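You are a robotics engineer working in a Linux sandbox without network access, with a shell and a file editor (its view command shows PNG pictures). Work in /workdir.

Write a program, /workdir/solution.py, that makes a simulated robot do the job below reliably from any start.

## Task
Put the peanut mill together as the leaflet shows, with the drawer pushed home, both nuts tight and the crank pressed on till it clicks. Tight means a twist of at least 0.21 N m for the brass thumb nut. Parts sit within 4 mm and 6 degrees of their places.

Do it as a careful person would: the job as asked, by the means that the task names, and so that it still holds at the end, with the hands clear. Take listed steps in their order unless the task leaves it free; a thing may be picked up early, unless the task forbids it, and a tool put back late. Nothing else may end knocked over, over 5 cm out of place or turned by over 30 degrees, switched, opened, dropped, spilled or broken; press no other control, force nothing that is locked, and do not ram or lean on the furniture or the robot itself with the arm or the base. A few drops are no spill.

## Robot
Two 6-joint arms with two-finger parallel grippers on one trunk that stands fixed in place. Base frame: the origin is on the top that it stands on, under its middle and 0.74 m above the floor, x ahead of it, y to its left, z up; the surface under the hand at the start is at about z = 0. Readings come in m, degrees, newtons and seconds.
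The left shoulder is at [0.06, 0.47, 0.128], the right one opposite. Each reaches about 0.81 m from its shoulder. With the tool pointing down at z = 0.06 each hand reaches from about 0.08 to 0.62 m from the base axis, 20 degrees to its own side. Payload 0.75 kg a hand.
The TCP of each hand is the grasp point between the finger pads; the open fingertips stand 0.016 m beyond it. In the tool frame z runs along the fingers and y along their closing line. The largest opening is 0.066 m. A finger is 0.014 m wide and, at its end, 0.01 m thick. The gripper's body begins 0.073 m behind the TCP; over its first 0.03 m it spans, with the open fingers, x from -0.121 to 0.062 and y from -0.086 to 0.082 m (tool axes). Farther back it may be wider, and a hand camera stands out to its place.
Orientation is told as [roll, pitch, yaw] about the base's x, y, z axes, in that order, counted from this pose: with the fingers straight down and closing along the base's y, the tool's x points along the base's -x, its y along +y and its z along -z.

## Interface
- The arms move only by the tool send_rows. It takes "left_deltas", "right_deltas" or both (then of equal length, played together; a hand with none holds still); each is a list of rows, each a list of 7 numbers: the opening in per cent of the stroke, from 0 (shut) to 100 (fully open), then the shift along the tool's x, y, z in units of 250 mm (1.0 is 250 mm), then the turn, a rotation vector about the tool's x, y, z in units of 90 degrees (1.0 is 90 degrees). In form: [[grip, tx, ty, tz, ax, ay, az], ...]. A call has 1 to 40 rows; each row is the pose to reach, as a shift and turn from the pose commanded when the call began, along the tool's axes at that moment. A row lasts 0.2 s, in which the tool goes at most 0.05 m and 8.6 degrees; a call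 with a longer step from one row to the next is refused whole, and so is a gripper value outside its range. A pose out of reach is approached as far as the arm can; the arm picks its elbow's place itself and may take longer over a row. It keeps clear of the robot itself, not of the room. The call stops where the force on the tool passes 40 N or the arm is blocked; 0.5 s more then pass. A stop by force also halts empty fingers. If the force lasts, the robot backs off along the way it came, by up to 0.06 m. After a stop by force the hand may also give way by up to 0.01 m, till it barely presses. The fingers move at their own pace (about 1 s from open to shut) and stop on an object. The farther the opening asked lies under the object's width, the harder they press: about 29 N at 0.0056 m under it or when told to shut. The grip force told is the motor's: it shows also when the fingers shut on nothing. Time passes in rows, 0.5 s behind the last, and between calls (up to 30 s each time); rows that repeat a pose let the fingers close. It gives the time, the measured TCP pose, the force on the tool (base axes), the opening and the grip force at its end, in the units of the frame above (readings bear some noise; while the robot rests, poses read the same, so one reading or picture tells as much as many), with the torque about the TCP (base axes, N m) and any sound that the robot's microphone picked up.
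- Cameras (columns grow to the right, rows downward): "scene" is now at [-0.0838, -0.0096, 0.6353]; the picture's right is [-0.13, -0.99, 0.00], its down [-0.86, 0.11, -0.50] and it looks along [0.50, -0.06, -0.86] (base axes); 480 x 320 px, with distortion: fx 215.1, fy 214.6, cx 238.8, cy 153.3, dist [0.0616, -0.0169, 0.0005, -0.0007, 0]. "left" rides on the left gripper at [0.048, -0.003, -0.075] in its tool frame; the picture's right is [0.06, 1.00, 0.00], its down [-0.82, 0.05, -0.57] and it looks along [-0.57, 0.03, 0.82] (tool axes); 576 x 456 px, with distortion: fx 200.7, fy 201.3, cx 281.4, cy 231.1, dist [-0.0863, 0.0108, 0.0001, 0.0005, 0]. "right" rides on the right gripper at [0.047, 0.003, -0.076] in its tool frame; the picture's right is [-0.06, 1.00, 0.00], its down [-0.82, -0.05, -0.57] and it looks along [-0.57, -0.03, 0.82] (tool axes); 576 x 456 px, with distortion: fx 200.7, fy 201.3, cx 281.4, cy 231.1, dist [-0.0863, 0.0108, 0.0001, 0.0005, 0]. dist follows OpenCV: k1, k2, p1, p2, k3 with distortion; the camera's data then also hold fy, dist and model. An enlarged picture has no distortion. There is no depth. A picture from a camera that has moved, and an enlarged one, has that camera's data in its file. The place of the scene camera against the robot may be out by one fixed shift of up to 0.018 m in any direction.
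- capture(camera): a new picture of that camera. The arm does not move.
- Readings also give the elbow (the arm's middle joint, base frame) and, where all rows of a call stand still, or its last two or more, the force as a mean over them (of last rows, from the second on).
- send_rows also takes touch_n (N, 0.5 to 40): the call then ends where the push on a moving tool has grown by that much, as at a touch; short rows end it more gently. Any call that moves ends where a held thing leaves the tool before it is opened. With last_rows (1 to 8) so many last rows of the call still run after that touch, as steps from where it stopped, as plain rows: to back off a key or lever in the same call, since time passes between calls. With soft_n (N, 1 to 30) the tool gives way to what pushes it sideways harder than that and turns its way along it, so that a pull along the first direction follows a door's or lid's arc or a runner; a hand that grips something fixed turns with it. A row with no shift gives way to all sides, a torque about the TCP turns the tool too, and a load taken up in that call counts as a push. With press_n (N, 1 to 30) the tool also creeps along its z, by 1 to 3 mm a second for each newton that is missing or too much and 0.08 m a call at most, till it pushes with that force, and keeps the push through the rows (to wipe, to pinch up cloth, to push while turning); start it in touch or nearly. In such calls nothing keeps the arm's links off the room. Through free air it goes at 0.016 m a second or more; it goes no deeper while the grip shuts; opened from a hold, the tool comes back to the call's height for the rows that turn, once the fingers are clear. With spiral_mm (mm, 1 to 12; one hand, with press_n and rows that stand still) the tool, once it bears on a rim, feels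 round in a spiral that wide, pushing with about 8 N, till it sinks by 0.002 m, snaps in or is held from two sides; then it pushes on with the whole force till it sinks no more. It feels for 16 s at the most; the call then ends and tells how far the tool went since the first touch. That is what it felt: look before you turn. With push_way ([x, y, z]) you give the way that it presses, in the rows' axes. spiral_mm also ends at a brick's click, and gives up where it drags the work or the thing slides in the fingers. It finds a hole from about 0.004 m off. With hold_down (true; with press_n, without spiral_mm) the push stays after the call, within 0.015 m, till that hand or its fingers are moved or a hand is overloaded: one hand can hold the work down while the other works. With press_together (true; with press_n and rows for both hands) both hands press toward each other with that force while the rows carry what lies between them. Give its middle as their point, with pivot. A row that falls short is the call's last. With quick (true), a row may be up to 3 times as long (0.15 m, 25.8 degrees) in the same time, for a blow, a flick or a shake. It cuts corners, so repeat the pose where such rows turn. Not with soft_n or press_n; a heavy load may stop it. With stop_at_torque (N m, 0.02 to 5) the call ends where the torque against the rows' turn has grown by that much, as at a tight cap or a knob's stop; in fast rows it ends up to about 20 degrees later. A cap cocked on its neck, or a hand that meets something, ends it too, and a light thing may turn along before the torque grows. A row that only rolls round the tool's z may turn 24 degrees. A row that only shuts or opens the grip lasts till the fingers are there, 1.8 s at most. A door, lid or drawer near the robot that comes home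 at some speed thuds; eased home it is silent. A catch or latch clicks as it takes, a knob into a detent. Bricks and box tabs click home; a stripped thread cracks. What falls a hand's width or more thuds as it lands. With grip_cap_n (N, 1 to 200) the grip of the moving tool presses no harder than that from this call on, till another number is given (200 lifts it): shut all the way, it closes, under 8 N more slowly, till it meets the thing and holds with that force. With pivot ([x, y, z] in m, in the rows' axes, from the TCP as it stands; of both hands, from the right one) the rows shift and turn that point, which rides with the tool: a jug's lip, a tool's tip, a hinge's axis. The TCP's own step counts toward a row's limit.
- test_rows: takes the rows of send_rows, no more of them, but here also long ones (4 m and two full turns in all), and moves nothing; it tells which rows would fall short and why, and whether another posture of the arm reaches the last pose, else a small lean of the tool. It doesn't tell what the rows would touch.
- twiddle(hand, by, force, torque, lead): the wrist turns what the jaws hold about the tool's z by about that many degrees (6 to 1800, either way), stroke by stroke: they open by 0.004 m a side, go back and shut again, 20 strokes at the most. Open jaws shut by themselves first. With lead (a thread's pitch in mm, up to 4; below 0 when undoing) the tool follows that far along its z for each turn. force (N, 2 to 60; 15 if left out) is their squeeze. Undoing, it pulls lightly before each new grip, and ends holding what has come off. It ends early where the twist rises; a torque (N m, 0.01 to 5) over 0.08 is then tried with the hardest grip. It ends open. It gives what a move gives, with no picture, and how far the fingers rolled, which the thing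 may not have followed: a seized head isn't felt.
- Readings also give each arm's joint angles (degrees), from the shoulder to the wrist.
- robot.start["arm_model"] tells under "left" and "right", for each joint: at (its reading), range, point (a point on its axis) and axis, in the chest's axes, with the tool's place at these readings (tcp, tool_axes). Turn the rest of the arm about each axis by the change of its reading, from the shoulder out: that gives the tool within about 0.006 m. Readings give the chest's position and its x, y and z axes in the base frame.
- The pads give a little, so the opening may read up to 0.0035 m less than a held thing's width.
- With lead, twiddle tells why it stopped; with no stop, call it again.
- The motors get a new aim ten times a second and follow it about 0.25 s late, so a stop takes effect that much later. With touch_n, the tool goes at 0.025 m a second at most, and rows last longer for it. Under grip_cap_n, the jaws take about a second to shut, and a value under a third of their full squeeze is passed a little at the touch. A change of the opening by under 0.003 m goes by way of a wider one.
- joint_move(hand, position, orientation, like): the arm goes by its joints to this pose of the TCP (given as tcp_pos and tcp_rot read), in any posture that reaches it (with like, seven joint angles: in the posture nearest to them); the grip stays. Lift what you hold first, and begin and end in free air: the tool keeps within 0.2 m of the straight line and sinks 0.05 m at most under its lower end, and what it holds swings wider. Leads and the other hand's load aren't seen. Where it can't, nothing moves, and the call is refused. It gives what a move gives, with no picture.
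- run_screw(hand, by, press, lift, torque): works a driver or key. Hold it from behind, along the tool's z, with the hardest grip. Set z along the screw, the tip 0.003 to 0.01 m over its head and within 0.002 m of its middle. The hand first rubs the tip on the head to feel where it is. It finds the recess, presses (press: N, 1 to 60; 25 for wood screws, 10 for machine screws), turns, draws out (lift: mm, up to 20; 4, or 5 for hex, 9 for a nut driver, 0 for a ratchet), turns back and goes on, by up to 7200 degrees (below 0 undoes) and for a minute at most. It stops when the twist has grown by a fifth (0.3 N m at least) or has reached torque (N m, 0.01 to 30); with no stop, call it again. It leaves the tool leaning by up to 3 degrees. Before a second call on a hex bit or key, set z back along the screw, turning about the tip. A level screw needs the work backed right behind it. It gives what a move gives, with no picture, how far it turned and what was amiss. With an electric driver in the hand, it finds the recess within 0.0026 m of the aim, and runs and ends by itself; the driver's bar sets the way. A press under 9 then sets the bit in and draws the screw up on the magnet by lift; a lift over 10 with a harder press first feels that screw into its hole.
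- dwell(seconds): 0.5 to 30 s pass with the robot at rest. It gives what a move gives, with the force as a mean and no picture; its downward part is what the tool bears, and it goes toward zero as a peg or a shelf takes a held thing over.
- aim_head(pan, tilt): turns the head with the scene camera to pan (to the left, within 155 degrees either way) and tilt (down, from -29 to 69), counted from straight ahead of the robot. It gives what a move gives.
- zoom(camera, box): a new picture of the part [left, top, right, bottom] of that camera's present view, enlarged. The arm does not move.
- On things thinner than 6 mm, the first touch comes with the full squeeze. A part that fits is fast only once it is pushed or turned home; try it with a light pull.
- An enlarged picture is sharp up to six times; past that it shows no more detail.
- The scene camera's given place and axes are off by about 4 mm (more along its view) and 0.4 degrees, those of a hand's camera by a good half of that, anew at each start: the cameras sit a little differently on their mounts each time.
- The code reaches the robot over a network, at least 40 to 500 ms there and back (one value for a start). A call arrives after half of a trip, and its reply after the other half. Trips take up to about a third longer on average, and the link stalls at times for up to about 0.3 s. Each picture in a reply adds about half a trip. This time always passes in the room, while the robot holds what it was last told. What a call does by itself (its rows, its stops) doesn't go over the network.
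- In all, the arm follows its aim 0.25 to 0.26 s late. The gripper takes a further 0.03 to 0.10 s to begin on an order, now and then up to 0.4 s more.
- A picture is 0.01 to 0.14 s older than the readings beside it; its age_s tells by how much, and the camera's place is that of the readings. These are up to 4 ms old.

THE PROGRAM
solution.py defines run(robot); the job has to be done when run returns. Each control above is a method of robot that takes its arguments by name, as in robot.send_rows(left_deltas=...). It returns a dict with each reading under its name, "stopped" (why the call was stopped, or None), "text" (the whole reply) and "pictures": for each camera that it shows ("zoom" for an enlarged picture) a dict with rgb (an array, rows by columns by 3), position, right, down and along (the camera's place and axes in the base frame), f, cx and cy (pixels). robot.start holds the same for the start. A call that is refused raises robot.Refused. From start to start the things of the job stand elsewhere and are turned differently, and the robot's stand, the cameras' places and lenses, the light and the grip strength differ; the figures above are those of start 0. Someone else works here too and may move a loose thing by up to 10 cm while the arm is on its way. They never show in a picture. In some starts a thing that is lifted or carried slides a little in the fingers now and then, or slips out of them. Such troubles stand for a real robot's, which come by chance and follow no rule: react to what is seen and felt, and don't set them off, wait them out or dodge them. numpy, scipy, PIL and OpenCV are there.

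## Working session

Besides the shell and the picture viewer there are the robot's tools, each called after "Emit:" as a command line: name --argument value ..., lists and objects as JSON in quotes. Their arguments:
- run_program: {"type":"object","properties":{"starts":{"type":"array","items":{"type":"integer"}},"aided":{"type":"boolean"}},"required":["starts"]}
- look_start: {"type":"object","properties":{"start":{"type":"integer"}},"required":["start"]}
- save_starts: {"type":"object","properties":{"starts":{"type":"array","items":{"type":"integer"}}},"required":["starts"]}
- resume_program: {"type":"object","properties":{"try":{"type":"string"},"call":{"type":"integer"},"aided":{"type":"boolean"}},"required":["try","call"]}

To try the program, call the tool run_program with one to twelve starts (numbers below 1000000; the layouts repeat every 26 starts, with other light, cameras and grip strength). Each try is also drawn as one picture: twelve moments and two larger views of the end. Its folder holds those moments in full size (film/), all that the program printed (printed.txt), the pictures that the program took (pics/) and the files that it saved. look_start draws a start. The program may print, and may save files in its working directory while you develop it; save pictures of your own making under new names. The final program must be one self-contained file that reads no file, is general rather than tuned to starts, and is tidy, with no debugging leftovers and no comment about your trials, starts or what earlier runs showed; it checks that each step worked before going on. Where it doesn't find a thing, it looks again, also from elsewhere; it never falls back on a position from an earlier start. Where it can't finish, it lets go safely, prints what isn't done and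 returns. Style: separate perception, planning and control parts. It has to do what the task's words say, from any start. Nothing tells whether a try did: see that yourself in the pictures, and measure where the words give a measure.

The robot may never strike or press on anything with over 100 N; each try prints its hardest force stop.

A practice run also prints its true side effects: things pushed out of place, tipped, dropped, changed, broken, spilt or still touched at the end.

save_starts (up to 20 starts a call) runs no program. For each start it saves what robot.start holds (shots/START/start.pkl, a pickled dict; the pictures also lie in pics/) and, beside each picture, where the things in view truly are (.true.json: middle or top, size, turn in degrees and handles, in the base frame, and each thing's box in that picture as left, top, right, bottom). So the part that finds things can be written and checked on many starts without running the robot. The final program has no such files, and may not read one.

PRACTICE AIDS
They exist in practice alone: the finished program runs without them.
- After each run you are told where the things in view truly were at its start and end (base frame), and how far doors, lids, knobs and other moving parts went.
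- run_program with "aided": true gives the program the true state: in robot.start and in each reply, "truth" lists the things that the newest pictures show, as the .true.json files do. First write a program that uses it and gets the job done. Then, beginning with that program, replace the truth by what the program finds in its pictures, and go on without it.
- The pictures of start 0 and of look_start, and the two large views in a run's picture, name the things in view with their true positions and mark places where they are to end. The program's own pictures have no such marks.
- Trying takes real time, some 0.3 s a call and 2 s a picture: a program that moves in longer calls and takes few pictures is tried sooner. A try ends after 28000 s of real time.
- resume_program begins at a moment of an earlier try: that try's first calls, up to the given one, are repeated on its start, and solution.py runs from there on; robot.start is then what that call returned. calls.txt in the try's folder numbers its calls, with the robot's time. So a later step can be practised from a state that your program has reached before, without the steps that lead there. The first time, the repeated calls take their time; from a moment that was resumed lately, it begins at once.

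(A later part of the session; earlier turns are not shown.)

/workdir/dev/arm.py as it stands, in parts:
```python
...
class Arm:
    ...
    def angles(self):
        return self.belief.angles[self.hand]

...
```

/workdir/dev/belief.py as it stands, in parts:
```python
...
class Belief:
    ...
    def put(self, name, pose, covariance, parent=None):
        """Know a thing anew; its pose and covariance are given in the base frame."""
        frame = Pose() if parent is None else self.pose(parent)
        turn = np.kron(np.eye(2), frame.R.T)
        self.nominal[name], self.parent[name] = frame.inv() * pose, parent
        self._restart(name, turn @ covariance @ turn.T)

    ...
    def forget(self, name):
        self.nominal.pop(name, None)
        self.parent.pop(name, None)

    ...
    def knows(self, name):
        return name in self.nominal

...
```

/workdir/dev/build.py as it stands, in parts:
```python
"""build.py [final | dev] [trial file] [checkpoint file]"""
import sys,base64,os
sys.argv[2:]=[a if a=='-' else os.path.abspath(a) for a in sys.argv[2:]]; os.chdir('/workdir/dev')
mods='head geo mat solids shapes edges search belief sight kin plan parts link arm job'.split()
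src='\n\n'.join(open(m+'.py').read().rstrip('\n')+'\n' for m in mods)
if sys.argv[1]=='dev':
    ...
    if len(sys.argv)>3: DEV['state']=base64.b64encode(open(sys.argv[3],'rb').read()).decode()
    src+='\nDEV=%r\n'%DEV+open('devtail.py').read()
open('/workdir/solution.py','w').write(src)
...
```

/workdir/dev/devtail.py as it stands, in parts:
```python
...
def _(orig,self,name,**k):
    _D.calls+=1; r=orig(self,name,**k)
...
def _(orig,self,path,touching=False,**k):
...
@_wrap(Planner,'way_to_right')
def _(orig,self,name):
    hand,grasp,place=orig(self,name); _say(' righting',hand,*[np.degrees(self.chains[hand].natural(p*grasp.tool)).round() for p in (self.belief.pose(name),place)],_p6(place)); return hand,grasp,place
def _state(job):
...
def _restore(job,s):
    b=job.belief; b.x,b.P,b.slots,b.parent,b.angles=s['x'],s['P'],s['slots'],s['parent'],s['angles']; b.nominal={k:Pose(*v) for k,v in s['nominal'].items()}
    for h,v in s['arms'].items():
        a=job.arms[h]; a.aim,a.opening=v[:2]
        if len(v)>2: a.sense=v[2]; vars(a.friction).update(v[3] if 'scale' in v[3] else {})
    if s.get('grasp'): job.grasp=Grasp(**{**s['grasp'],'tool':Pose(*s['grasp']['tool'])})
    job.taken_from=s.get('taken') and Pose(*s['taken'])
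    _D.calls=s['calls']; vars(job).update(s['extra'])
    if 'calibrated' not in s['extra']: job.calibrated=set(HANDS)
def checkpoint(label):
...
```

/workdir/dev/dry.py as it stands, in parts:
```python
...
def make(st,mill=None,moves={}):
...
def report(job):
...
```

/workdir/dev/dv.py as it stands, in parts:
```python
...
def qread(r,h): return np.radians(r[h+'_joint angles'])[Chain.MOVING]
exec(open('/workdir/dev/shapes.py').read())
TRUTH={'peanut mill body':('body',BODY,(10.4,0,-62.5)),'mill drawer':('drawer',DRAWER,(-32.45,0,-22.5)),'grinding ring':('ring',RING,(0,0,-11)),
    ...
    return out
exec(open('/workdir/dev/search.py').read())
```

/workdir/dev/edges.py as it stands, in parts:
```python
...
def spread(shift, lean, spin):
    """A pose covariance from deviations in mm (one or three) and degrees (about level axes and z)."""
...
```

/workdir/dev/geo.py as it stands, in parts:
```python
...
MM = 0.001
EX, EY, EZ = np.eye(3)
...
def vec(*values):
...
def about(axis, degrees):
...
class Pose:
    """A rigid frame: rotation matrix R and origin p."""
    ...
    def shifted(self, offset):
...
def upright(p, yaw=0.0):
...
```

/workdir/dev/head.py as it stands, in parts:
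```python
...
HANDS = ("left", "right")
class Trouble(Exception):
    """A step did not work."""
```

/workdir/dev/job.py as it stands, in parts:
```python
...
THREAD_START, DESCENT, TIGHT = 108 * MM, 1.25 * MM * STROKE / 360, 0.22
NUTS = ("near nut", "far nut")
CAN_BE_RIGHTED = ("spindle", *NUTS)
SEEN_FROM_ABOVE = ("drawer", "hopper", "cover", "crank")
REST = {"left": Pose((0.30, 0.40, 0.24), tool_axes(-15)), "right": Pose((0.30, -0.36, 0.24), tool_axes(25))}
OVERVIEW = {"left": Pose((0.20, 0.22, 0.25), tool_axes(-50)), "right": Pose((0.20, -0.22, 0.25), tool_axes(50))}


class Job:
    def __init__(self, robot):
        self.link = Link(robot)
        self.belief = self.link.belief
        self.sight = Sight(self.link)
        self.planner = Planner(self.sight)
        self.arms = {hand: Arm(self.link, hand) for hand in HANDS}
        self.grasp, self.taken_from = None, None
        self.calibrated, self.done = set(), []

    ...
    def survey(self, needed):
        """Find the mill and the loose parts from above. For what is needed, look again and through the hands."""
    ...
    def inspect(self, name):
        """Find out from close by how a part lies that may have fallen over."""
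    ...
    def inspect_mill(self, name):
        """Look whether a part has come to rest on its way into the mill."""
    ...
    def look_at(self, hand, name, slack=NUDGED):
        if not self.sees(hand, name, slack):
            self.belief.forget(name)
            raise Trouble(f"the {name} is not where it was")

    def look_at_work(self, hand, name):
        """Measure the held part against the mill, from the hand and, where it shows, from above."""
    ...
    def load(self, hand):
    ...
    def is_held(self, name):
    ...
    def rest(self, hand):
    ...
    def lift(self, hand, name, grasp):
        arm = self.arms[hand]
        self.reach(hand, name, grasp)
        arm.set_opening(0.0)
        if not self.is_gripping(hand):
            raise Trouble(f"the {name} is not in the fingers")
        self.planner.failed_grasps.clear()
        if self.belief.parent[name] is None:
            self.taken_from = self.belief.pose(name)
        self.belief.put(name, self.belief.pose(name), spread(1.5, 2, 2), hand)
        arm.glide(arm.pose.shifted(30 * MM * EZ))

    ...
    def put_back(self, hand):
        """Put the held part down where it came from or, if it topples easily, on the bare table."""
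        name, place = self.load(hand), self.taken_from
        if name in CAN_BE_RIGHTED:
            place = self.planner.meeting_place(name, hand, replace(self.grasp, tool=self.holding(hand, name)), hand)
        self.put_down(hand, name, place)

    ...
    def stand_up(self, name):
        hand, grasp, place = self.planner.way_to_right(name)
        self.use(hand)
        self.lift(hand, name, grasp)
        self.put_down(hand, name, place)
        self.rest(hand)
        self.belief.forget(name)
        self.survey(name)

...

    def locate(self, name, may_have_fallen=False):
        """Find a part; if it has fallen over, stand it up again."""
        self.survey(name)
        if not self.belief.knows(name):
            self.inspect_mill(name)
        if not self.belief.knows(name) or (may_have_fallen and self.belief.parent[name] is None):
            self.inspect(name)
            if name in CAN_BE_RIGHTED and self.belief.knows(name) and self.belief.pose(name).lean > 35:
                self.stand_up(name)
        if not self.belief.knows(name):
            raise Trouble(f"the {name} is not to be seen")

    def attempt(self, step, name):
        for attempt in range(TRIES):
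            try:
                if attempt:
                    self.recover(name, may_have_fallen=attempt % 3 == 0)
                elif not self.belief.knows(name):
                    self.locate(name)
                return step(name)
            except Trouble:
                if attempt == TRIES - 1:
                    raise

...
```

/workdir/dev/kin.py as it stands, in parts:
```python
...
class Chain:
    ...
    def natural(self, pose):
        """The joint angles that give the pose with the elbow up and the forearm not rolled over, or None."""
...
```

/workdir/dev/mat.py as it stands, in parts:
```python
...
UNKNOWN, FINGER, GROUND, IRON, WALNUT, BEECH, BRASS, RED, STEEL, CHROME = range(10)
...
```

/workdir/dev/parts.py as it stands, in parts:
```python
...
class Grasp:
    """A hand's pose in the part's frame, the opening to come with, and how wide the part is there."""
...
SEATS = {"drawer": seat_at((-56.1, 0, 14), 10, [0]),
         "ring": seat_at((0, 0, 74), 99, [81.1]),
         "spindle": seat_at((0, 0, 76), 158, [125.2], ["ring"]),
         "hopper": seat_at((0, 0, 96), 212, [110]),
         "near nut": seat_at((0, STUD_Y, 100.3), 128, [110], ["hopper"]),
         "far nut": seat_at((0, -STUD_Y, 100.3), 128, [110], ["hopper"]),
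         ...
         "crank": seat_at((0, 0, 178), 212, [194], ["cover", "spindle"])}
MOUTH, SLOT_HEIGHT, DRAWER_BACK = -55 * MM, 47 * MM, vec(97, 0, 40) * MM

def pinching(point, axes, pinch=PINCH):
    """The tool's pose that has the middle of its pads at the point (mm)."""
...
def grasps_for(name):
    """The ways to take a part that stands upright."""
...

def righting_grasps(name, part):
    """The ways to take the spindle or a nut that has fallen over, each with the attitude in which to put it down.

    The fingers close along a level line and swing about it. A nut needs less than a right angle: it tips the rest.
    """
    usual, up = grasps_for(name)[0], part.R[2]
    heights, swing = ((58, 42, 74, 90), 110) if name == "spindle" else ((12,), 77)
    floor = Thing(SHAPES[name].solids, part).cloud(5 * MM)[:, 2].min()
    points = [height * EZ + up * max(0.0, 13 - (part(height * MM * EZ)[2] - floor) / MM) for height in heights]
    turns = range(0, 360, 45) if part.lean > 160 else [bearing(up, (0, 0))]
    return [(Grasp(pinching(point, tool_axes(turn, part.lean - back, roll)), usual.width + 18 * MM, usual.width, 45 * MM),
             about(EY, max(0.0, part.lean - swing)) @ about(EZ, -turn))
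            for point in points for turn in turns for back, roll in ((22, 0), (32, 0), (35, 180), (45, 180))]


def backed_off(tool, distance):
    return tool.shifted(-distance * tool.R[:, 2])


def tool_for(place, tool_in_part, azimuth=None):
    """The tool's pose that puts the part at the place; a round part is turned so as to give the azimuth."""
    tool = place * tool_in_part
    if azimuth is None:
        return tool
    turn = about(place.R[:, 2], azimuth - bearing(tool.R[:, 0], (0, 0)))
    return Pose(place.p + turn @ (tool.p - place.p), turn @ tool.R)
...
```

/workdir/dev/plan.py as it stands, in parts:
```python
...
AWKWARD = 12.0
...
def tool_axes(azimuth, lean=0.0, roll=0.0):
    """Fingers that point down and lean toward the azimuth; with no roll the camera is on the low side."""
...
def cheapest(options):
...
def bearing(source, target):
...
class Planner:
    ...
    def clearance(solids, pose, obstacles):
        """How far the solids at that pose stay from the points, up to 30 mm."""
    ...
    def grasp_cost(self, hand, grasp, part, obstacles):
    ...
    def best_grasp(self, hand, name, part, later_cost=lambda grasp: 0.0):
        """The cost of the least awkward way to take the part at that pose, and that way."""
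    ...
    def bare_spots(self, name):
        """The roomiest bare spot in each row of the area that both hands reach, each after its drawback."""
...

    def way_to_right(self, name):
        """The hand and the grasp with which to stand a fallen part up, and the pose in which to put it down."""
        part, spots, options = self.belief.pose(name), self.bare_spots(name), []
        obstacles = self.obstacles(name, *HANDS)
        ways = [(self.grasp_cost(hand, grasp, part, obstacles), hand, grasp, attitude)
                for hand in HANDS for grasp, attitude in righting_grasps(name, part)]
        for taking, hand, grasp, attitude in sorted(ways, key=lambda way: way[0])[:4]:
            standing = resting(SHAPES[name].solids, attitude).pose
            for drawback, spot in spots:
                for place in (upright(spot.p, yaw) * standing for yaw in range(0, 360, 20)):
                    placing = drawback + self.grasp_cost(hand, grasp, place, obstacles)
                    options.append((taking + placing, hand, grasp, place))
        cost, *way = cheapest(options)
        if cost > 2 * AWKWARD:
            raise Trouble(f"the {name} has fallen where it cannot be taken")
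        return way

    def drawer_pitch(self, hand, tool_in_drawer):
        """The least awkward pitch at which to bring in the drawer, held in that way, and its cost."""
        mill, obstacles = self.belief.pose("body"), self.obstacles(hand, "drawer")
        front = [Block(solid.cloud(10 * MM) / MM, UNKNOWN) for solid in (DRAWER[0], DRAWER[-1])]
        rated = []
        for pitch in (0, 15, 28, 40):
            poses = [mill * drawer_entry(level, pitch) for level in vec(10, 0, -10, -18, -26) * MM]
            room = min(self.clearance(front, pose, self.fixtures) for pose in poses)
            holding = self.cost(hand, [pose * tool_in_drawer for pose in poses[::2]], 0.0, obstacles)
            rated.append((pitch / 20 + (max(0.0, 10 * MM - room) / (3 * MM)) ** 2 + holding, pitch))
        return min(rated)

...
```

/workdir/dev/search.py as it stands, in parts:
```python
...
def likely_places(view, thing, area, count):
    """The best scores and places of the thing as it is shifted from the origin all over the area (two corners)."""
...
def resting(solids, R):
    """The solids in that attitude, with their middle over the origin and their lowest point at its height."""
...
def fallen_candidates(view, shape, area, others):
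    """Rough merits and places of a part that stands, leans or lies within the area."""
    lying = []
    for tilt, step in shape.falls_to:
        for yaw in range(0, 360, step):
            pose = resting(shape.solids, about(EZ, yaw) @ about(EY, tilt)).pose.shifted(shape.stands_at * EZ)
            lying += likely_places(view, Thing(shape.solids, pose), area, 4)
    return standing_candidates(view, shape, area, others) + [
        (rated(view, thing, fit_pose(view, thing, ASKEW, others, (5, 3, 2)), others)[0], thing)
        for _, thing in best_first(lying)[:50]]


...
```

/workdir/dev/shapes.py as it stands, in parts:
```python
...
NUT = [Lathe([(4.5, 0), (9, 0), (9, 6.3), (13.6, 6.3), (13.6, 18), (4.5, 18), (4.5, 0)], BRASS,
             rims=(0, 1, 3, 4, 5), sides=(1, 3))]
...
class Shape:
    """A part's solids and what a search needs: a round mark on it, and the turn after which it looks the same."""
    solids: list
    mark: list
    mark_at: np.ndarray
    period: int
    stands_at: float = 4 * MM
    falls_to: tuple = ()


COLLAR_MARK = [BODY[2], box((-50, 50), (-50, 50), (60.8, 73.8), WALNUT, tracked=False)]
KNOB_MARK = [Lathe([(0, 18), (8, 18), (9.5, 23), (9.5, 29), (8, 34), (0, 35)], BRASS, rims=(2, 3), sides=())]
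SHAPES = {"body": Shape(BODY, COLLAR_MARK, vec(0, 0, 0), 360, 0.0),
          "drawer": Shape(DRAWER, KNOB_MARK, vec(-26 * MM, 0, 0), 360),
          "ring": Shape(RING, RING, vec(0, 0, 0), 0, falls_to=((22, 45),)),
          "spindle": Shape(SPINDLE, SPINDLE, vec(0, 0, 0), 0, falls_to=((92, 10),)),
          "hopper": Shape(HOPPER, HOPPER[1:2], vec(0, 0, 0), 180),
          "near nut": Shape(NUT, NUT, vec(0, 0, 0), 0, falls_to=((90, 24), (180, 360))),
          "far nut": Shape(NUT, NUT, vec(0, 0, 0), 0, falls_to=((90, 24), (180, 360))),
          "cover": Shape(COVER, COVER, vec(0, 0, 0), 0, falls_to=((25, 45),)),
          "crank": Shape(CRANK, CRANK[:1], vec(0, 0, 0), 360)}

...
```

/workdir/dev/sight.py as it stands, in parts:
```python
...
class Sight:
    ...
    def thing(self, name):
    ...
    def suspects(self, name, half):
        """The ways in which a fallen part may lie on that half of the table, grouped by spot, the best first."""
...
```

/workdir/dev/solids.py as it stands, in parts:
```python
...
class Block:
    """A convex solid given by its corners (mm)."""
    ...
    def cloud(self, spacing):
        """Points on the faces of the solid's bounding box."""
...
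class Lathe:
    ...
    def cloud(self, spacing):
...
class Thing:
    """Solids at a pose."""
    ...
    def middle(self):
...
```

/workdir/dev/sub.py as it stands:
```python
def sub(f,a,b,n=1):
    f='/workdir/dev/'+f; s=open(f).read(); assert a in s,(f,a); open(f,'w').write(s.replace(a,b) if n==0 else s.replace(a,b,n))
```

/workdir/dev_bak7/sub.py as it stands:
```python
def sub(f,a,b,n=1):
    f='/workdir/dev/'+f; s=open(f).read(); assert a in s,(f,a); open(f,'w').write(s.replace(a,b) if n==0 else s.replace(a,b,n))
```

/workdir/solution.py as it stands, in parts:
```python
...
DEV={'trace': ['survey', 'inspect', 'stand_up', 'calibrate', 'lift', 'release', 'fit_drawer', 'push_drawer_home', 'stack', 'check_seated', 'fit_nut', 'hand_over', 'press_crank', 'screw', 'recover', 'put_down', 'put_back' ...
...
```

```bash
cd /workdir; grep -a 'DROP' runs/043_*/log.txt | grep -av "DROP view" | sed 's/runs.043_//; s/.log.txt//; s/  */ /g' | sort -k4,4 -s | cut -c1-170
```

```text
start1:[55 134s] DROP cover from [ 151. -256. 121.] [([148.0, -255.0, 17.0], 0)]
start2:[53 160s] DROP cover from [ 154. -232. 125.] [([156.0, -238.0, 17.0], 0)]
start4:[52 134s] DROP cover from [ 162. -220. 89.] [([159.0, -223.0, 17.0], 0)]
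start5:[56 146s] DROP cover from [ 162. -217. 73.] [([159.0, -218.0, 17.0], 0)]
start6:[56 138s] DROP cover from [ 128. -258. 148.] [([124.0, -269.0, 44.0], 51)]
start7:[51 146s] DROP cover from [ 149. -210. 48.] [([149.0, -209.0, 17.0], 0)]
start8:[52 144s] DROP cover from [ 169. -196. 52.] [([169.0, -195.0, 17.0], 0)]
start9:[52 134s] DROP cover from [ 152. -225. 75.] [([147.0, -228.0, 17.0], 0)]
start1:[21 73s] DROP crank from [ 98. -280. 123.] [([94.0, -320.0, 26.0], 11)]
start2:[22 82s] DROP crank from [ 80. -266. 84.] [([111.0, -308.0, 18.0], 81)]
start4:[21 75s] DROP crank from [ 124. -277. 142.] [([88.0, -316.0, 18.0], 81)]
start5:[22 76s] DROP crank from [ 113. -276. 121.] [([109.0, -315.0, 26.0], 11)]
start6:[24 75s] DROP crank from [ 45. -246. 42.] [([52.0, -282.0, 31.0], 0)]
start7:[21 78s] DROP crank from [ 73. -263. 69.] [([72.0, -297.0, 31.0], 0)]
start8:[21 77s] DROP crank from [ 125. -272. 121.] [([124.0, -311.0, 26.0], 11)]
start9:[21 74s] DROP crank from [ 77. -262. 67.] [([72.0, -298.0, 31.0], 0)]
start1:[106 235s] DROP drawer from [183. 293. 137.] [([212.0, 296.0, 27.0], 0)]
start2:[102 286s] DROP drawer from [106. 212. 39.] [([138.0, 205.0, 31.0], 12)]
start4:[101 229s] DROP drawer from [214. 319. 102.] [([243.0, 319.0, 27.0], 0)]
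start5:[105 256s] DROP drawer from [133. 282. 160.] [([170.0, 280.0, 27.0], 0)]
start6:[93 216s] DROP drawer from [185. 248. 139.] [([220.0, 257.0, 34.0], 9)]
start7:[99 265s] DROP drawer from [200. 246. 137.] [([233.0, 247.0, 33.0], 8)]
start8:[101 256s] DROP drawer from [ 96. 266. 37.] [([126.0, 269.0, 32.0], 7)]
start9:[101 239s] DROP drawer from [175. 261. 93.] [([204.0, 269.0, 33.0], 8)]
start1:[124 279s] DROP far nut from [ 99. 255. 165.] [([95.0, 313.0, 13.0], 0), ([94.0, 274.0, 18.0], 90)]
start2:[118 333s] DROP far nut from [ 31. 274. 107.] [([31.0, 335.0, 13.0], 0), ([27.0, 252.0, 18.0], 90)]
start5:[121 306s] DROP far nut from [ 46. 309. 210.] [([53.0, 309.0, 13.0], 0), ([58.0, 242.0, 13.0], 0)]
start6:[109 259s] DROP far nut from [138. 337. 128.] [([141.0, 335.0, 13.0], 0), ([148.0, 272.0, 13.0], 0)]
start7:[115 309s] DROP far nut from [138. 242. 34.] [([148.0, 329.0, 13.0], 0), ([139.0, 245.0, 13.0], 0)]
start8:[117 302s] DROP far nut from [ 13. 268. 91.] [([10.0, 330.0, 13.0], 0), ([10.0, 290.0, 18.0], 90)]
start9:[118 282s] DROP far nut from [119. 269. 196.] [([107.0, 330.0, 13.0], 0), ([116.0, 271.0, 13.0], 0)]
start1:[71 168s] DROP hopper from [ 256. -247. 82.] [([252.0, -246.0, 32.0], 0)]
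start2:[69 203s] DROP hopper from [ 244. -196. 120.] [([247.0, -196.0, 37.0], 3)]
start4:[67 166s] DROP hopper from [ 260. -212. 55.] [([255.0, -213.0, 32.0], 0)]
start5:[71 182s] DROP hopper from [ 263. -226. 105.] [([255.0, -226.0, 32.0], 0)]
start6:[75 178s] DROP hopper from [ 303. -385. 192.] [([233.0, -214.0, 32.0], 0)]
start7:[66 186s] DROP hopper from [ 247. -145. 146.] [([241.0, -150.0, 75.0], 30)]
start8:[67 182s] DROP hopper from [ 271. -200. 96.] [([268.0, -199.0, 32.0], 0)]
start9:[67 168s] DROP hopper from [ 253. -213. 116.] [([243.0, -215.0, 32.0], 0)]
start1:[38 104s] DROP ring from [ 79. -140. 138.] [([77.0, -141.0, 15.0], 0)]
start2:[37 119s] DROP ring from [ 81. -132. 136.] [([84.0, -135.0, 20.0], 11)]
start4:[37 106s] DROP ring from [ 81. -133. 135.] [([79.0, -134.0, 15.0], 0)]
start5:[39 113s] DROP ring from [117. -93. 137.] [([109.0, -86.0, 21.0], 23)]
start6:[41 109s] DROP ring from [ 61. -127. 137.] [([65.0, -130.0, 15.0], 0)]
start7:[36 114s] DROP ring from [ 50. -172. 138.] [([50.0, -170.0, 15.0], 0)]
start8:[37 111s] DROP ring from [ 70. -167. 67.] [([70.0, -165.0, 15.0], 0)]
start9:[37 105s] DROP ring from [ 54. -172. 101.] [([49.0, -173.0, 15.0], 0)]
start1:[87 199s] DROP spindle from [ 170. -159. 93.] [([166.0, -157.0, 63.0], 0)]
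start2:[84 242s] DROP spindle from [ 178. -237. 89.] [([250.0, -266.0, 25.0], 95)]
start4:[82 194s] DROP spindle from [ 168. -301. 50.] [([155.0, -248.0, 37.0], 82)]
start5:[86 214s] DROP spindle from [ 183. -203. 89.] [([190.0, -201.0, 73.0], 0)]
start7:[81 222s] DROP spindle from [ 157. -252. 74.] [([190.0, -329.0, 20.0], 90)]
start8:[82 214s] DROP spindle from [ 214. -140. 106.] [([219.0, -219.0, 17.0], 95)]
start9:[82 200s] DROP spindle from [ 178. -248. 75.] [([243.0, -297.0, 19.0], 92)]
start4:[112 264s] DROP trouble far nut the left arm was stopped: stopped in row 17 (left hand): the held thing left the tool; the commanded pose is now the measured one
start6:[66 160s] DROP trouble hopper the right arm was stopped: stopped in row 1 (right hand): the held thing left the tool; the commanded pose is now the measured one
```

```bash
cd /workdir/dev; python3 - <<'EOF'
from sub import sub
sub('shapes.py','''    """A part's solids and what a search needs: a round mark on it, and the turn after which it looks the same."""''',
'''    """A part's solids and what a search needs.

    That is a round mark on it, the turn after which it looks the same, and the attitudes that a fall may leave it in.
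    """''')
sub('shapes.py','''COLLAR_MARK =''','''def tilted(axis, tilts, step):
    """The attitudes with those tilts about the part's axis, turned all round in steps."""
    return tuple(about(EZ, yaw) @ about(axis, tilt) for tilt in tilts for yaw in range(0, 360, step))


COLLAR_MARK =''')
sub('shapes.py','''SHAPES = {"body"''','''NUT_SHAPE = Shape(NUT, NUT, vec(0, 0, 0), 0, falls_to=tilted(EY, [90], 24) + tilted(EY, [180], 360))
SHAPES = {"body"''')
sub('shapes.py',"falls_to=((22, 45),))","falls_to=tilted(EY, [22], 45))")
sub('shapes.py',"falls_to=((92, 10),))","falls_to=tilted(EY, [92], 10))")
sub('shapes.py',"vec(0, 0, 0), 180),","vec(0, 0, 0), 180, falls_to=tilted(EX, [30], 12)),")
sub('shapes.py','''"near nut": Shape(NUT, NUT, vec(0, 0, 0), 0, falls_to=((90, 24), (180, 360))),''','''"near nut": NUT_SHAPE,''')
sub('shapes.py','''"far nut": Shape(NUT, NUT, vec(0, 0, 0), 0, falls_to=((90, 24), (180, 360))),''','''"far nut": NUT_SHAPE,''')
sub('shapes.py',"falls_to=((25, 45),))","falls_to=tilted(EY, [25, 50], 30))")
sub('shapes.py',"CRANK[:1], vec(0, 0, 0), 360)}","CRANK[:1], vec(0, 0, 0), 360, falls_to=tilted(EY, [-85, 85], 15))}")
sub('search.py','''    for tilt, step in shape.falls_to:
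        for yaw in range(0, 360, step):
            pose = resting(shape.solids, about(EZ, yaw) @ about(EY, tilt)).pose.shifted(shape.stands_at * EZ)
            lying += likely_places(view, Thing(shape.solids, pose), area, 4)
''','''    for attitude in shape.falls_to:
        pose = resting(shape.solids, attitude).pose.shifted(shape.stands_at * EZ)
        lying += likely_places(view, Thing(shape.solids, pose), area, 4)
''')
EOF
cat > /tmp/s1.py <<'EOF'
import sys,re; sys.path.insert(0,"/workdir/dev"); from off import *
from multiprocessing import Pool
def cases():
    for d in sorted(glob.glob('/workdir/runs/043_*')):
        L=open(d+'/log.txt',errors='ignore').read()
        for m in re.finditer(r'DROP (\w+|far nut) from \[.*?\] (\[\(.*\)\])\n(?:.*\n)*?.*DROP view (\d+)',L):
            yield os.path.basename(d),m[1],eval(m[2]),int(m[3])
def f(c):
    run,name,tr,call=c; job,view=load(run,call); half='left' if name in('drawer','far nut') else 'right'
    job.sight.survey=lambda *a:view; t=time.time(); G=job.sight.suspects(name,half)
    out=[]
    for k,g in enumerate(G[:4]):
        d=min(np.linalg.norm(g[0].middle[:2]*1000-x[0][:2]) for x in tr)
        out.append('%s%s'%('*' if d<25 else '',' '.join('%.0f'%s.pose.lean for s in g[:6]) if d<25 else '-'))
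    return '%s %s %s: %s %.0fs'%(run,name,tr[-1],' | '.join(out),time.time()-t)
if __name__=='__main__':
    C=[c for c in cases() if c[1] in sys.argv[1].split(',') and (len(sys.argv)>2 or max(x[1] for x in c[2])>2)]
    with Pool(2) as p:
        for s in p.imap(f,C): print(s,flush=True)
EOF
OMP_NUM_THREADS=1 OPENBLAS_NUM_THREADS=1 timeout 570 python3 /tmp/s1.py "crank,hopper,cover,ring,spindle,drawer,far nut"
```

```text
043_start1 crank ([94.0, -320.0, 26.0], 11): *0 85 85 85 85 | - | - | - 57s
043_start1 far nut ([94.0, 274.0, 18.0], 90): *90 90 90 90 180 90 | - 14s
043_start2 crank ([111.0, -308.0, 18.0], 81): *85 85 0 85 | - | - | - 57s
043_start2 ring ([84.0, -135.0, 20.0], 11): *22 22 0 22 22 22 | - | - | - 12s
043_start2 hopper ([247.0, -196.0, 37.0], 3): *0 30 30 30 30 30 | - | - | - 34s
043_start2 spindle ([250.0, -266.0, 25.0], 95): *92 92 92 92 92 92 | - | - | - 42s
043_start2 drawer ([138.0, 205.0, 31.0], 12): *0 | - | - | - 5s
043_start2 far nut ([27.0, 252.0, 18.0], 90): *90 90 90 90 180 0 | - 12s
043_start4 crank ([88.0, -316.0, 18.0], 81): *85 85 85 0 85 | - | - | - 59s
043_start4 spindle ([155.0, -248.0, 37.0], 82): *92 92 92 92 92 92 | - | - | - 45s
043_start5 crank ([109.0, -315.0, 26.0], 11): *0 85 85 85 85 85 | - | - | - 62s
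043_start5 ring ([109.0, -86.0, 21.0], 23): *22 22 22 22 22 22 | - | - | - 11s
043_start6 cover ([124.0, -269.0, 44.0], 51): *50 50 25 25 25 25 | - | - | - 22s
043_start6 drawer ([220.0, 257.0, 34.0], 9): *0 0 | - | - | - 4s
043_start7 hopper ([241.0, -150.0, 75.0], 30): *30 30 30 30 30 30 | - | - 38s
043_start7 spindle ([190.0, -329.0, 20.0], 90): *92 92 92 92 92 92 | - | - | - 44s
043_start7 drawer ([233.0, 247.0, 33.0], 8): *0 | - | - | - 5s
043_start8 crank ([124.0, -311.0, 26.0], 11): *0 85 85 85 85 0 | - | - | - 58s
043_start8 spindle ([219.0, -219.0, 17.0], 95): *92 92 92 92 92 92 | - | - | - 42s
043_start8 drawer ([126.0, 269.0, 32.0], 7): *0 | - | - | - 3s
043_start8 far nut ([10.0, 290.0, 18.0], 90): *90 90 90 90 90 90 | - 13s
043_start9 spindle ([243.0, -297.0, 19.0], 92): *92 92 92 92 92 0 | - | - | - 43s
043_start9 drawer ([204.0, 269.0, 33.0], 8): *0 | *0 0 | - | - 6s
```

```bash
cd /workdir/dev; python3 - <<'EOF'
from sub import sub
sub('parts.py','''    """The ways to take the spindle or a nut that has fallen over, each with the attitude in which to put it down.

    The fingers close along a level line and swing about it. A nut needs less than a right angle: it tips the rest.
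    """
    usual, up = grasps_for(name)[0], part.R[2]
    heights, swing = ((58, 42, 74, 90), 110) if name == "spindle" else ((12,), 77)
    floor = Thing(SHAPES[name].solids, part).cloud(5 * MM)[:, 2].min()
    points = [height * EZ + up * max(0.0, 13 - (part(height * MM * EZ)[2] - floor) / MM) for height in heights]
    turns = range(0, 360, 45) if part.lean > 160 else [bearing(up, (0, 0))]
    return [(Grasp(pinching(point, tool_axes(turn, part.lean - back, roll)), usual.width + 18 * MM, usual.width, 45 * MM),
''','''    """The ways to take a part that has fallen over, each with the attitude in which to put it down.

    The fingers close along a level line and swing about it. A nut needs less than a right angle: it tips the rest.
    """
    width, up, swing = grasps_for(name)[0].width, part.R[2], 77 if name in NUTS else 110
    floor = Thing(SHAPES[name].solids, part).cloud(5 * MM)[:, 2].min()
    points = [point + up * max(0.0, 13 - (part(point * MM)[2] - floor) / MM) for point in np.array(HOLDS[name], float)]
    turns = range(0, 360, 45) if part.lean > 160 else [bearing(up, (0, 0))]
    return [(Grasp(pinching(point, tool_axes(turn, part.lean - back, roll)), width + 18 * MM, width, 45 * MM),
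''')
sub('parts.py','''MOUTH, SLOT_HEIGHT''','''NUTS = ("near nut", "far nut")

# Where a part that has fallen over is pinched to stand it up again (mm).
HOLDS = {"spindle": [(0, 0, z) for z in (58, 42, 74, 90)], "crank": [(0, -70.2, 45)],
         "near nut": [(0, 0, 12)], "far nut": [(0, 0, 12)]}
MOUTH, SLOT_HEIGHT''')
sub('job.py','''NUTS = ("near nut", "far nut")
CAN_BE_RIGHTED = ("spindle", *NUTS)
''','')
sub('job.py','''        if name in CAN_BE_RIGHTED:
''','''        if name == "spindle" or name in NUTS:
''')
sub('job.py','if name in CAN_BE_RIGHTED and','if name in HOLDS and')
sub('job.py','''        hand, grasp, place = self.planner.way_to_right(name)
''','''        vacated = [self.homes[part] for part in ("ring", "cover") if part in self.done]
        hand, grasp, place = self.planner.way_to_right(name, vacated)
''')
sub('job.py','''            self.taken_from = self.belief.pose(name)
''','''            self.taken_from = self.belief.pose(name)
            self.homes.setdefault(name, self.taken_from.p)
''')
sub('job.py','''        self.grasp, self.taken_from = None, None
''','''        self.grasp, self.taken_from, self.homes = None, None, {}
''')
sub('plan.py','''    def way_to_right(self, name):
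        """The hand and the grasp with which to stand a fallen part up, and the pose in which to put it down."""
        part, spots, options = self.belief.pose(name), self.bare_spots(name), []
        obstacles = self.obstacles(name, *HANDS)
''','''    def way_to_right(self, name, vacated):
        """The hand and the grasp with which to stand a fallen part up, and the pose in which to put it down.

        That is at one of the vacated places in the tray or, for a round part, on the bare table.
        """
        part, obstacles, options = self.belief.pose(name), self.obstacles(name, *HANDS), []
        is_round = not SHAPES[name].period
        spots = [(0.0, Pose(place)) for place in vacated] + (self.bare_spots(name) if is_round else [])
''')
sub('plan.py','''                    options.append((taking + placing, hand, grasp, place))
''','''                    taking_anew = 0.0 if is_round else self.best_grasp(hand, name, place)[0]
                    options.append((taking + placing + taking_anew, hand, grasp, place))
''')
sub('devtail.py','''def _(orig,self,name):
    hand,grasp,place=orig(self,name);''','''def _(orig,self,name,*a):
    hand,grasp,place=orig(self,name,*a);''')
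EOF
cat > /tmp/s2.py <<'EOF'
import sys; sys.path.insert(0,"/workdir/dev"); from dry import *
from multiprocessing import Pool
import io,contextlib
ORDER=list(SEATS)
def f(seed):
    name=sys.argv[1]; r=np.random.default_rng(seed); job=make(int(r.integers(13))); b=job.belief
    for h in HANDS: b.angles[h]=job.link.chains[h].natural(REST[h])
    job.calibrated=set(HANDS); home=job.sight.thing(name).middle
    for n in ORDER[:ORDER.index(name)]:
        job.homes[n]=b.pose(n).p; b.put(n,b.pose('body')*SEATS[n].place,spread(1,1,1),'body'); job.done.append(n)
    job.homes[name]=b.pose(name).p
    while True:
        R=about(EZ,r.uniform(0,360) if name!='crank' else r.normal(0,35))@about(EY,{'crank':r.choice([-81,81]),'spindle':94}.get(name,r.choice([90,90,90,180])))
        xy=home[:2]+r.normal(0,.035,2)+(vec(.03,.03) if name=='spindle' else 0); P=resting(SHAPES[name].solids,R).pose.shifted(np.r_[xy,.004]); c=Thing(SHAPES[name].solids,P).cloud(.01)
        O=job.planner.obstacles(name); 
        if np.linalg.norm(c[:,None]-O[None],axis=2).min()>.006: break
    b.put(name,P,spread(1,1,1)); t=time.time()
    try:
        vac=[job.homes[p] for p in ('ring','cover') if p in job.done]
        hand,g,place=job.planner.way_to_right(name,vac); obs=job.planner.obstacles(name,*HANDS)
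        s='%s take %.1f place %.1f at %s yaw %.0f lean %.0f/%.0f'%(hand,job.planner.grasp_cost(hand,g,P,obs),job.planner.grasp_cost(hand,g,place,obs),(place.p*1000).round(),place.yaw,180-(P*g.tool).lean,180-(place*g.tool).lean)
        job.step=name; job.planner.way_to_right=lambda *a:(hand,g,place); job.stand_up(name); s+=' '+str(report(job))
    except Trouble as e: s=str(e)
    return '%d %s %.0f: %s %.0fs'%(seed,(xy*1000).round(),bearing((0,0),R[:,2]),s,time.time()-t)
with Pool(2) as p:
    for s in p.imap(f,range(int(sys.argv[2]))): print(s,flush=True)
EOF
export OMP_NUM_THREADS=1 OPENBLAS_NUM_THREADS=1; python3 /tmp/s2.py crank 16;  python3 /tmp/s2.py spindle 20
```

```text
0 [  63. -302.] -5: the crank has fallen where it cannot be taken 8s
1 [   3. -248.] 29: right take 0.0 place 0.0 at [  36. -129.    4.] yaw 0 lean 22/59 [] 9s
2 [ -37. -213.] 162: right take 0.0 place 0.0 at [  57. -126.    4.] yaw -20 lean 32/49 [] 8s
3 [  28. -292.] 91: right take 0.0 place 0.0 at [  57. -126.    4.] yaw -20 lean 32/49 [] 10s
4 [ 115. -276.] 8: right take 0.0 place 0.0 at [  40. -137.    4.] yaw 20 lean 22/59 [] 10s
5 [ 102. -239.] -46: right take 23.9 place 0.0 at [  70. -128.    4.] yaw 0 lean 22/59 [] 10s
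6 [  67. -242.] 62: right take 0.0 place 0.0 at [  67. -126.    4.] yaw 0 lean 22/59 [] 12s
7 [  28. -293.] 10: the crank has fallen where it cannot be taken 9s
8 [  91. -253.] 173: right take 0.0 place 0.0 at [  52. -135.    4.] yaw 0 lean 22/59 [] 9s
9 [  95. -238.] 8: right take 0.0 place 0.0 at [  67. -126.    4.] yaw 0 lean 22/59 [] 9s
10 [  57. -285.] -25: the crank has fallen where it cannot be taken 7s
11 [  42. -285.] -132: the crank has fallen where it cannot be taken 8s
12 [  85. -230.] -143: right take 7.7 place 0.0 at [  52. -135.    4.] yaw 0 lean 22/59 [] 10s
13 [  61. -237.] -108: right take 1.4 place 0.0 at [  57. -131.    4.] yaw 0 lean 22/59 [] 10s
14 [ -42. -287.] -34: the crank has fallen where it cannot be taken 7s
15 [  26. -263.] 27: right take 0.0 place 0.0 at [  32. -127.    4.] yaw 20 lean 22/59 [] 10s
0 [ 153. -309.] 12: right take 4.7 place 0.0 at [  56. -166.    4.] yaw 0 lean 22/72 ['spindle body 5 fing 0 pole 100'] 18s
1 [ 125. -248.] -18: right take 3.6 place 0.1 at [  35. -164.    4.] yaw 0 lean 22/72 ['spindle body 10 fing -1 pole 100'] 17s
2 [  82. -220.] 107: right take 4.5 place 0.1 at [  44. -159.    4.] yaw 0 lean 22/72 ['spindle body 22 fing -3 pole 100'] 15s
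3 [ 155. -293.] 41: right take 5.1 place 0.0 at [  44. -159.    4.] yaw 0 lean 22/72 ['spindle body 7 fing -4 pole 100'] 16s
4 [ 204. -347.] -176: the spindle has fallen where it cannot be taken 14s
5 [ 167. -307.] -0: right take 0.1 place 0.0 at [  69. -163.    4.] yaw 0 lean 22/72 [] 17s
6 [ 154. -313.] -54: right take 19.5 place 0.0 at [  66. -161.    4.] yaw 0 lean 45/49 [] 16s
7 [ 150. -289.] -37: right take 0.0 place 0.0 at [  43. -160.    4.] yaw 0 lean 22/72 [] 18s
8 [ 183. -330.] 99: right take 0.4 place 0.1 at [  51. -170.    4.] yaw 0 lean 22/72 [] 17s
9 [ 201. -306.] -61: right take 0.2 place 0.2 at [  66. -161.    4.] yaw 0 lean 32/62 [] 16s
10 [ 177. -292.] 75: right take 8.5 place 0.0 at [  44. -159.    4.] yaw 0 lean 32/62 ['spindle body 6 fing -7 pole 100'] 17s
11 [ 166. -316.] 46: right take 5.0 place 0.0 at [  66. -158.    4.] yaw 0 lean 22/72 ['spindle body 4 fing -1 pole 100'] 18s
12 [ 198. -357.] -51: right take 0.0 place 0.0 at [  51. -170.    4.] yaw 0 lean 22/72 [] 19s
13 [ 150. -302.] -161: the spindle has fallen where it cannot be taken 16s
14 [ 190. -332.] 77: right take 5.7 place 0.1 at [  66. -158.    4.] yaw 0 lean 22/72 ['spindle body 3 fing -1 pole 100'] 18s
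15 [ 159. -279.] 145: right take 0.0 place 0.1 at [  43. -160.    4.] yaw 0 lean 22/72 [] 17s
16 [ 180. -323.] 124: right take 0.0 place 0.0 at [  51. -170.    4.] yaw 0 lean 22/72 [] 20s
17 [ 152. -321.] 139: right take 0.5 place 0.1 at [  51. -170.    4.] yaw 0 lean 22/72 [] 16s
18 [ 179. -306.] -46: right take 0.1 place 0.0 at [  56. -166.    4.] yaw 0 lean 32/62 [] 18s
19 [ 150. -303.] 32: right take 4.5 place 0.0 at [  51. -170.    4.] yaw 0 lean 22/72 ['spindle body 7 fing -3 pole 100'] 17s
```

```bash
cd /workdir/dev; python3 - <<'EOF'
from sub import sub
import re
s=open('parts.py').read(); a=s.index('def righting_grasps'); b=s.index('def backed_off')
s=s[:a]+'''def righting_grasps(name, part):
    """The ways to take a part that has fallen over, each with the attitude in which to put it down.

    The fingers close along a level line and swing about it; a nut tips the last of the way by itself.
    A part that lies badly for that is first laid down elsewhere as it is.
    """
    width, up, swing = grasps_for(name)[0].width, part.R[2], 77 if name in NUTS else 110
    floor = Thing(SHAPES[name].solids, part).cloud(5 * MM)[:, 2].min()
    points = [point + up * max(0.0, 13 - (part(point * MM)[2] - floor) / MM) for point in np.array(HOLDS[name], float)]
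    downward = bearing(up, (0, 0))

    def grasp(point, turn, lean, roll, width=width, penalty=0.0):
        return Grasp(pinching(point, tool_axes(turn, lean, roll)), width + 18 * MM, width, 45 * MM, penalty)

    ways = [(grasp(point, turn, part.lean - back, roll), about(EY, max(0.0, part.lean - swing)) @ about(EZ, -turn))
            for point in points for turn in (range(0, 360, 45) if part.lean > 160 else [downward])
            for back, roll in ((22, 0), (32, 0), (35, 180), (45, 180))]
    if name == "crank":
        return ways + [(grasp((0, 0, 10), downward + lean, 90, roll, 20.3 * MM, ROUNDABOUT), part.R)
                       for lean in (0, -25, 25) for roll in (-90, 90)]
    return ways + [(grasp(point, downward, part.lean - back, roll, width, ROUNDABOUT), part.R)
                   for point in points for back in (0, -20) for roll in (0, 180)]


'''+s[b:]
open('parts.py','w').write(s)
sub('parts.py','''NUTS = ("near nut", "far nut")
''','''NUTS = ("near nut", "far nut")
FALLEN_OVER, ROUNDABOUT = 35.0, 3.0
''')
s=open('plan.py').read(); a=s.index('    def way_to_right'); b=s.index('    def drawer_pitch')
s=s[:a]+'''    def way_to_right(self, name, vacated):
        """The hand and the grasp with which to stand a fallen part up, and the pose in which to put it down.

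        That is at one of the vacated places in the tray or, for a round part, on the bare table.
        """
        solids, obstacles, options = SHAPES[name].solids, self.obstacles(name, *HANDS), []
        spots = [(0.0, Pose(place)) for place in vacated] + ([] if SHAPES[name].period else self.bare_spots(name))
        bounds = [Block(Thing(solids, Pose()).cloud(20 * MM) / MM, UNKNOWN)]

        def ways(part):
            return sorted(((self.grasp_cost(hand, grasp, part, obstacles), hand, grasp, attitude) for hand in HANDS
                           for grasp, attitude in righting_grasps(name, part)), key=lambda way: way[0])

        def taking_anew(hand, place):
            return ways(place)[0][0] if place.lean > FALLEN_OVER else self.best_grasp(hand, name, place)[0]

        for taking, hand, grasp, attitude in ways(self.belief.pose(name))[:4]:
            settled = resting(solids, attitude).pose
            for drawback, spot in spots:
                for place in (upright(spot.p, yaw) * settled for yaw in range(0, 360, 20)):
                    crowding = max(0.0, 12 * MM - self.clearance(bounds, place, obstacles)) / (2 * MM)
                    placing = drawback + crowding + self.grasp_cost(hand, grasp, place, obstacles) - grasp.penalty
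                    options.append((taking + placing, hand, grasp, place))
        cost, *way = cheapest((cost + taking_anew(hand, place), hand, grasp, place)
                              for cost, hand, grasp, place in sorted(options, key=lambda option: option[0])[:40])
        if cost > 2 * AWKWARD:
            raise Trouble(f"the {name} has fallen where it cannot be taken")
        return way

'''+s[b:]
open('plan.py','w').write(s)
sub('job.py','''        self.belief.forget(name)
        self.survey(name)

    # Fitting''','''        self.belief.forget(name)

    # Fitting''')
s=open('job.py').read(); a=s.index('    def locate'); b=s.index('    def attempt')
s=s[:a]+'''    def locate(self, name, may_have_fallen=False):
        """Find a part; if it has fallen over, stand it up again."""
        for _ in range(4):
            self.survey(name)
            if not self.belief.knows(name):
                self.inspect_mill(name)
            if not self.belief.knows(name) or (may_have_fallen and self.belief.parent[name] is None):
                self.inspect(name)
            if not self.belief.knows(name):
                raise Trouble(f"the {name} is not to be seen")
            if name not in HOLDS or self.is_held(name) or self.belief.pose(name).lean < FALLEN_OVER:
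                return
            self.stand_up(name)
            may_have_fallen = True
        raise Trouble(f"the {name} does not stay upright")

'''+s[b:]
open('job.py','w').write(s)
EOF
sed -i "s/s='%s take %.1f/s='%s%s take %.1f/; s/%(hand,job.planner/%(hand,' SHIFT'*(g.penalty>0),job.planner/" /tmp/s2.py
export OMP_NUM_THREADS=1 OPENBLAS_NUM_THREADS=1; python3 /tmp/s2.py crank 16;  python3 /tmp/s2.py spindle 20
```

```text
0 [  63. -302.] -5: right SHIFT take 3.0 place 3.0 at [  14. -168.   17.] yaw 55 lean 9/9 [] 25s
1 [   3. -248.] 29: right take 0.0 place 0.0 at [  36. -129.    4.] yaw 0 lean 22/59 [] 4s
2 [ -37. -213.] 162: right take 0.0 place 0.0 at [  57. -126.    4.] yaw -20 lean 32/49 [] 6s
3 [  28. -292.] 91: right take 0.0 place 0.0 at [  57. -126.    4.] yaw -20 lean 32/49 [] 6s
4 [ 115. -276.] 8: right take 0.0 place 0.0 at [  40. -137.    4.] yaw 20 lean 22/59 [] 7s
5 [ 102. -239.] -46: right SHIFT take 3.0 place 3.0 at [  82. -121.   17.] yaw -46 lean 9/9 [] 23s
6 [  67. -242.] 62: right take 0.0 place 0.0 at [  67. -126.    4.] yaw 0 lean 22/59 [] 17s
7 [  28. -293.] 10: right SHIFT take 3.0 place 3.0 at [   1. -158.   17.] yaw 50 lean 9/9 [] 17s
8 [  91. -253.] 173: right take 0.0 place 0.0 at [  52. -135.    4.] yaw 0 lean 22/59 [] 4s
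9 [  95. -238.] 8: right take 0.0 place 0.0 at [  67. -126.    4.] yaw 0 lean 22/59 [] 4s
10 [  57. -285.] -25: right SHIFT take 3.0 place 3.0 at [  44. -117.   17.] yaw -25 lean 9/9 [] 19s
11 [  42. -285.] -132: right SHIFT take 3.0 place 3.0 at [  54. -116.   17.] yaw 48 lean 9/9 [] 18s
12 [  85. -230.] -143: right SHIFT take 3.0 place 3.0 at [  46. -127.   17.] yaw 37 lean 9/9 [] 20s
13 [  61. -237.] -108: right take 1.4 place 0.0 at [  57. -131.    4.] yaw 0 lean 22/59 [] 14s
14 [ -42. -287.] -34: right SHIFT take 3.0 place 3.0 at [  26. -146.   17.] yaw 46 lean 9/9 [] 19s
15 [  26. -263.] 27: right take 0.0 place 0.0 at [  32. -127.    4.] yaw 20 lean 22/59 [] 4s
0 [ 153. -309.] 12: right SHIFT take 3.0 place 3.0 at [   1. -173.   22.] yaw -168 lean 0/0 [] 70s
1 [ 125. -248.] -18: right take 3.6 place 0.1 at [  35. -164.    4.] yaw 0 lean 22/72 ['spindle body 10 fing -1 pole 100'] 57s
2 [  82. -220.] 107: right take 4.5 place 0.1 at [  44. -159.    4.] yaw 0 lean 22/72 ['spindle body 22 fing -3 pole 100'] 73s
3 [ 155. -293.] 41: right SHIFT take 3.0 place 3.0 at [   5. -193.   22.] yaw -139 lean 0/0 [] 76s
4 [ 204. -347.] -176: right SHIFT take 3.0 place 3.0 at [  96. -133.   22.] yaw 44 lean 0/0 [] 62s
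5 [ 167. -307.] -0: right take 0.1 place 0.0 at [  69. -163.    4.] yaw 0 lean 22/72 [] 29s
6 [ 154. -313.] -54: right SHIFT take 3.0 place 3.0 at [  19. -182.   22.] yaw -154 lean 0/0 [] 57s
7 [ 150. -289.] -37: right take 0.0 place 0.0 at [  43. -160.    4.] yaw 0 lean 22/72 [] 28s
8 [ 183. -330.] 99: right take 0.4 place 0.1 at [  51. -170.    4.] yaw 0 lean 22/72 [] 55s
9 [ 201. -306.] -61: right take 0.2 place 0.2 at [  66. -161.    4.] yaw 0 lean 32/62 [] 34s
10 [ 177. -292.] 75: right SHIFT take 3.4 place 3.0 at [  88. -123.   22.] yaw 35 lean 0/0 [] 87s
11 [ 166. -316.] 46: right SHIFT take 3.0 place 3.0 at [  31. -196.   22.] yaw -134 lean 0/0 [] 76s
12 [ 198. -357.] -51: right take 0.0 place 0.0 at [  51. -170.    4.] yaw 0 lean 22/72 [] 35s
13 [ 150. -302.] -161: right SHIFT take 3.0 place 3.0 at [ 103. -135.   22.] yaw 39 lean 0/0 [] 74s
14 [ 190. -332.] 77: right SHIFT take 3.0 place 3.0 at [ 109. -120.   22.] yaw 37 lean 0/0 [] 59s
Still running in the background as job /tmp/bash_jobs.1000/2957cc865a5b (pid 4734).
```

```bash
cd /workdir/dev; sleep 100; cat /tmp/bash_jobs.1000/2957cc865a5b/stdout | tail -5; python3 - <<'EOF'
from sub import sub
sub('plan.py','''        def ways(part):
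            return sorted(((self.grasp_cost(hand, grasp, part, obstacles), hand, grasp, attitude) for hand in HANDS
''','''        def ways(part, hands):
            return sorted(((self.grasp_cost(hand, grasp, part, obstacles), hand, grasp, attitude) for hand in hands
''')
sub('plan.py','ways(place)[0][0]','ways(place, [hand])[0][0]')
sub('plan.py','ways(self.belief.pose(name))[:4]','ways(self.belief.pose(name), HANDS)[:4]')
sub('job.py','''for part in ("ring", "cover") if part in self.done]
''','''for part in ("ring", "hopper", "cover") if part in self.done][-1:]
''')
sub('plan.py','That is at one of the vacated places in the tray','That is at a vacated place in the tray')
sub('devtail.py',"    if 'calibrated' not in s['extra']","    if 'homes' not in s['extra']: job.homes=DEV.get('homes') or {}\n    if 'calibrated' not in s['extra']")
EOF
cd ..; python3 dev/build.py dev - runs/040_start59/ck264.bin; sed -i "s/^DEV={/DEV={'homes':{'ring':(.052,-.17,.004),'hopper':(.25,-.23,.004),'cover':(.15,-.2,.004)},/" solution.py; grep -c "^DEV={'homes" solution.py; grep -n "^ *26[2-6]" runs/040_start59/calls.txt | cut -c1-150
```

```text
15 [ 159. -279.] 145: right take 0.0 place 0.1 at [  43. -160.    4.] yaw 0 lean 22/72 [] 25s
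16 [ 180. -323.] 124: right take 0.0 place 0.0 at [  51. -170.    4.] yaw 0 lean 22/72 [] 24s
17 [ 152. -321.] 139: right take 0.5 place 0.1 at [  51. -170.    4.] yaw 0 lean 22/72 [] 23s
18 [ 179. -306.] -46: right take 0.1 place 0.0 at [  56. -166.    4.] yaw 0 lean 32/62 [] 27s
19 [ 150. -303.] 32: right SHIFT take 3.0 place 3.0 at [   6. -196.   22.] yaw -148 lean 0/0 [] 54s
built 2324 lines
1
262:262 869.3 s send_rows
263:263 871.6 s send_rows
264:264 875.1 s send_rows
265:265 875.3 s capture
266:266 876.7 s send_rows
```

Emit:
resume_program --try "040_start59" --call 264 --aided true

```text
start 59: the program ran to its end; ended at 1194 s after 66 calls; force stops 1, the hardest at 46 N; side effects: none; picture: runs/044_start59/film.png
truly, at the start (base frame, m): peanut mill body middle [0.238, 0.037, 0.063], turned -100.0 degrees; mill drawer middle [0.261, 0.286, 0.027], turned -95.0 degrees; grinding ring middle [0.052, -0.17, 0.015], turned -90.0 degrees; grinding spindle middle [0.15, -0.32, 0.063], turned -90.0 degrees; mill hopper middle [0.25, -0.23, 0.032], turned -90.0 degrees; hopper cover middle [0.15, -0.2, 0.017], turned -90.0 degrees; brass thumb nut middle [0.148, 0.329, 0.013], turned -95.0 degrees; brass thumb nut middle [0.142, 0.265, 0.013], turned -95.0 degrees; mill crank middle [0.06, -0.287, 0.031], turned -90.0 degrees; finished pastry roll middle [0.465, 0.44, 0.014], turned -87.0 degrees; large pastry sheet middle [0.444, -0.42, 0.016]; mill parts tray middle [0.15, -0.24, 0.017], turned -90.0 degrees; small brown tray middle [0.495, 0.44, 0.011], turned -90.0 degrees; drawer tray middle [0.229, 0.289, 0.007], turned -95.0 degrees; blue pastry board middle [0.48, -0.42, 0.008], turned -90.0 degrees; finished pastry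 roll middle [0.523, 0.44, 0.014], turned -94.0 degrees
truly, at the end (base frame, m): peanut mill body middle [0.236, 0.027, 0.063], turned -100.0 degrees; mill drawer middle [0.154, 0.062, 0.036], turned -133.0 degrees; grinding ring middle [0.246, 0.025, 0.085], turned -21.0 degrees; grinding spindle middle [0.246, 0.025, 0.135], turned 102.0 degrees; mill hopper middle [0.247, 0.027, 0.124], turned -100.0 degrees; hopper cover middle [0.15, -0.2, 0.017], turned -90.0 degrees; brass thumb nut middle [0.056, -0.064, 0.009], turned -135.0 degrees; brass thumb nut middle [0.261, 0.106, 0.11], turned 178.0 degrees; mill crank middle [0.239, -0.01, 0.206], turned -100.0 degrees; drawer tray middle [0.229, 0.289, 0.007], turned -95.0 degrees; large pastry sheet middle [0.444, -0.42, 0.016]; finished pastry roll middle [0.465, 0.44, 0.014], turned -87.0 degrees; blue pastry board middle [0.48, -0.42, 0.008], turned -90.0 degrees; mill parts tray middle [0.15, -0.24, 0.017], turned -90.0 degrees; small brown tray middle [0.495, 0.44, 0.011], turned -90.0 degrees; finished pastry roll middle [0.523, 0.44, 0.014], turned -94.0 degrees
The mill is put together.
```

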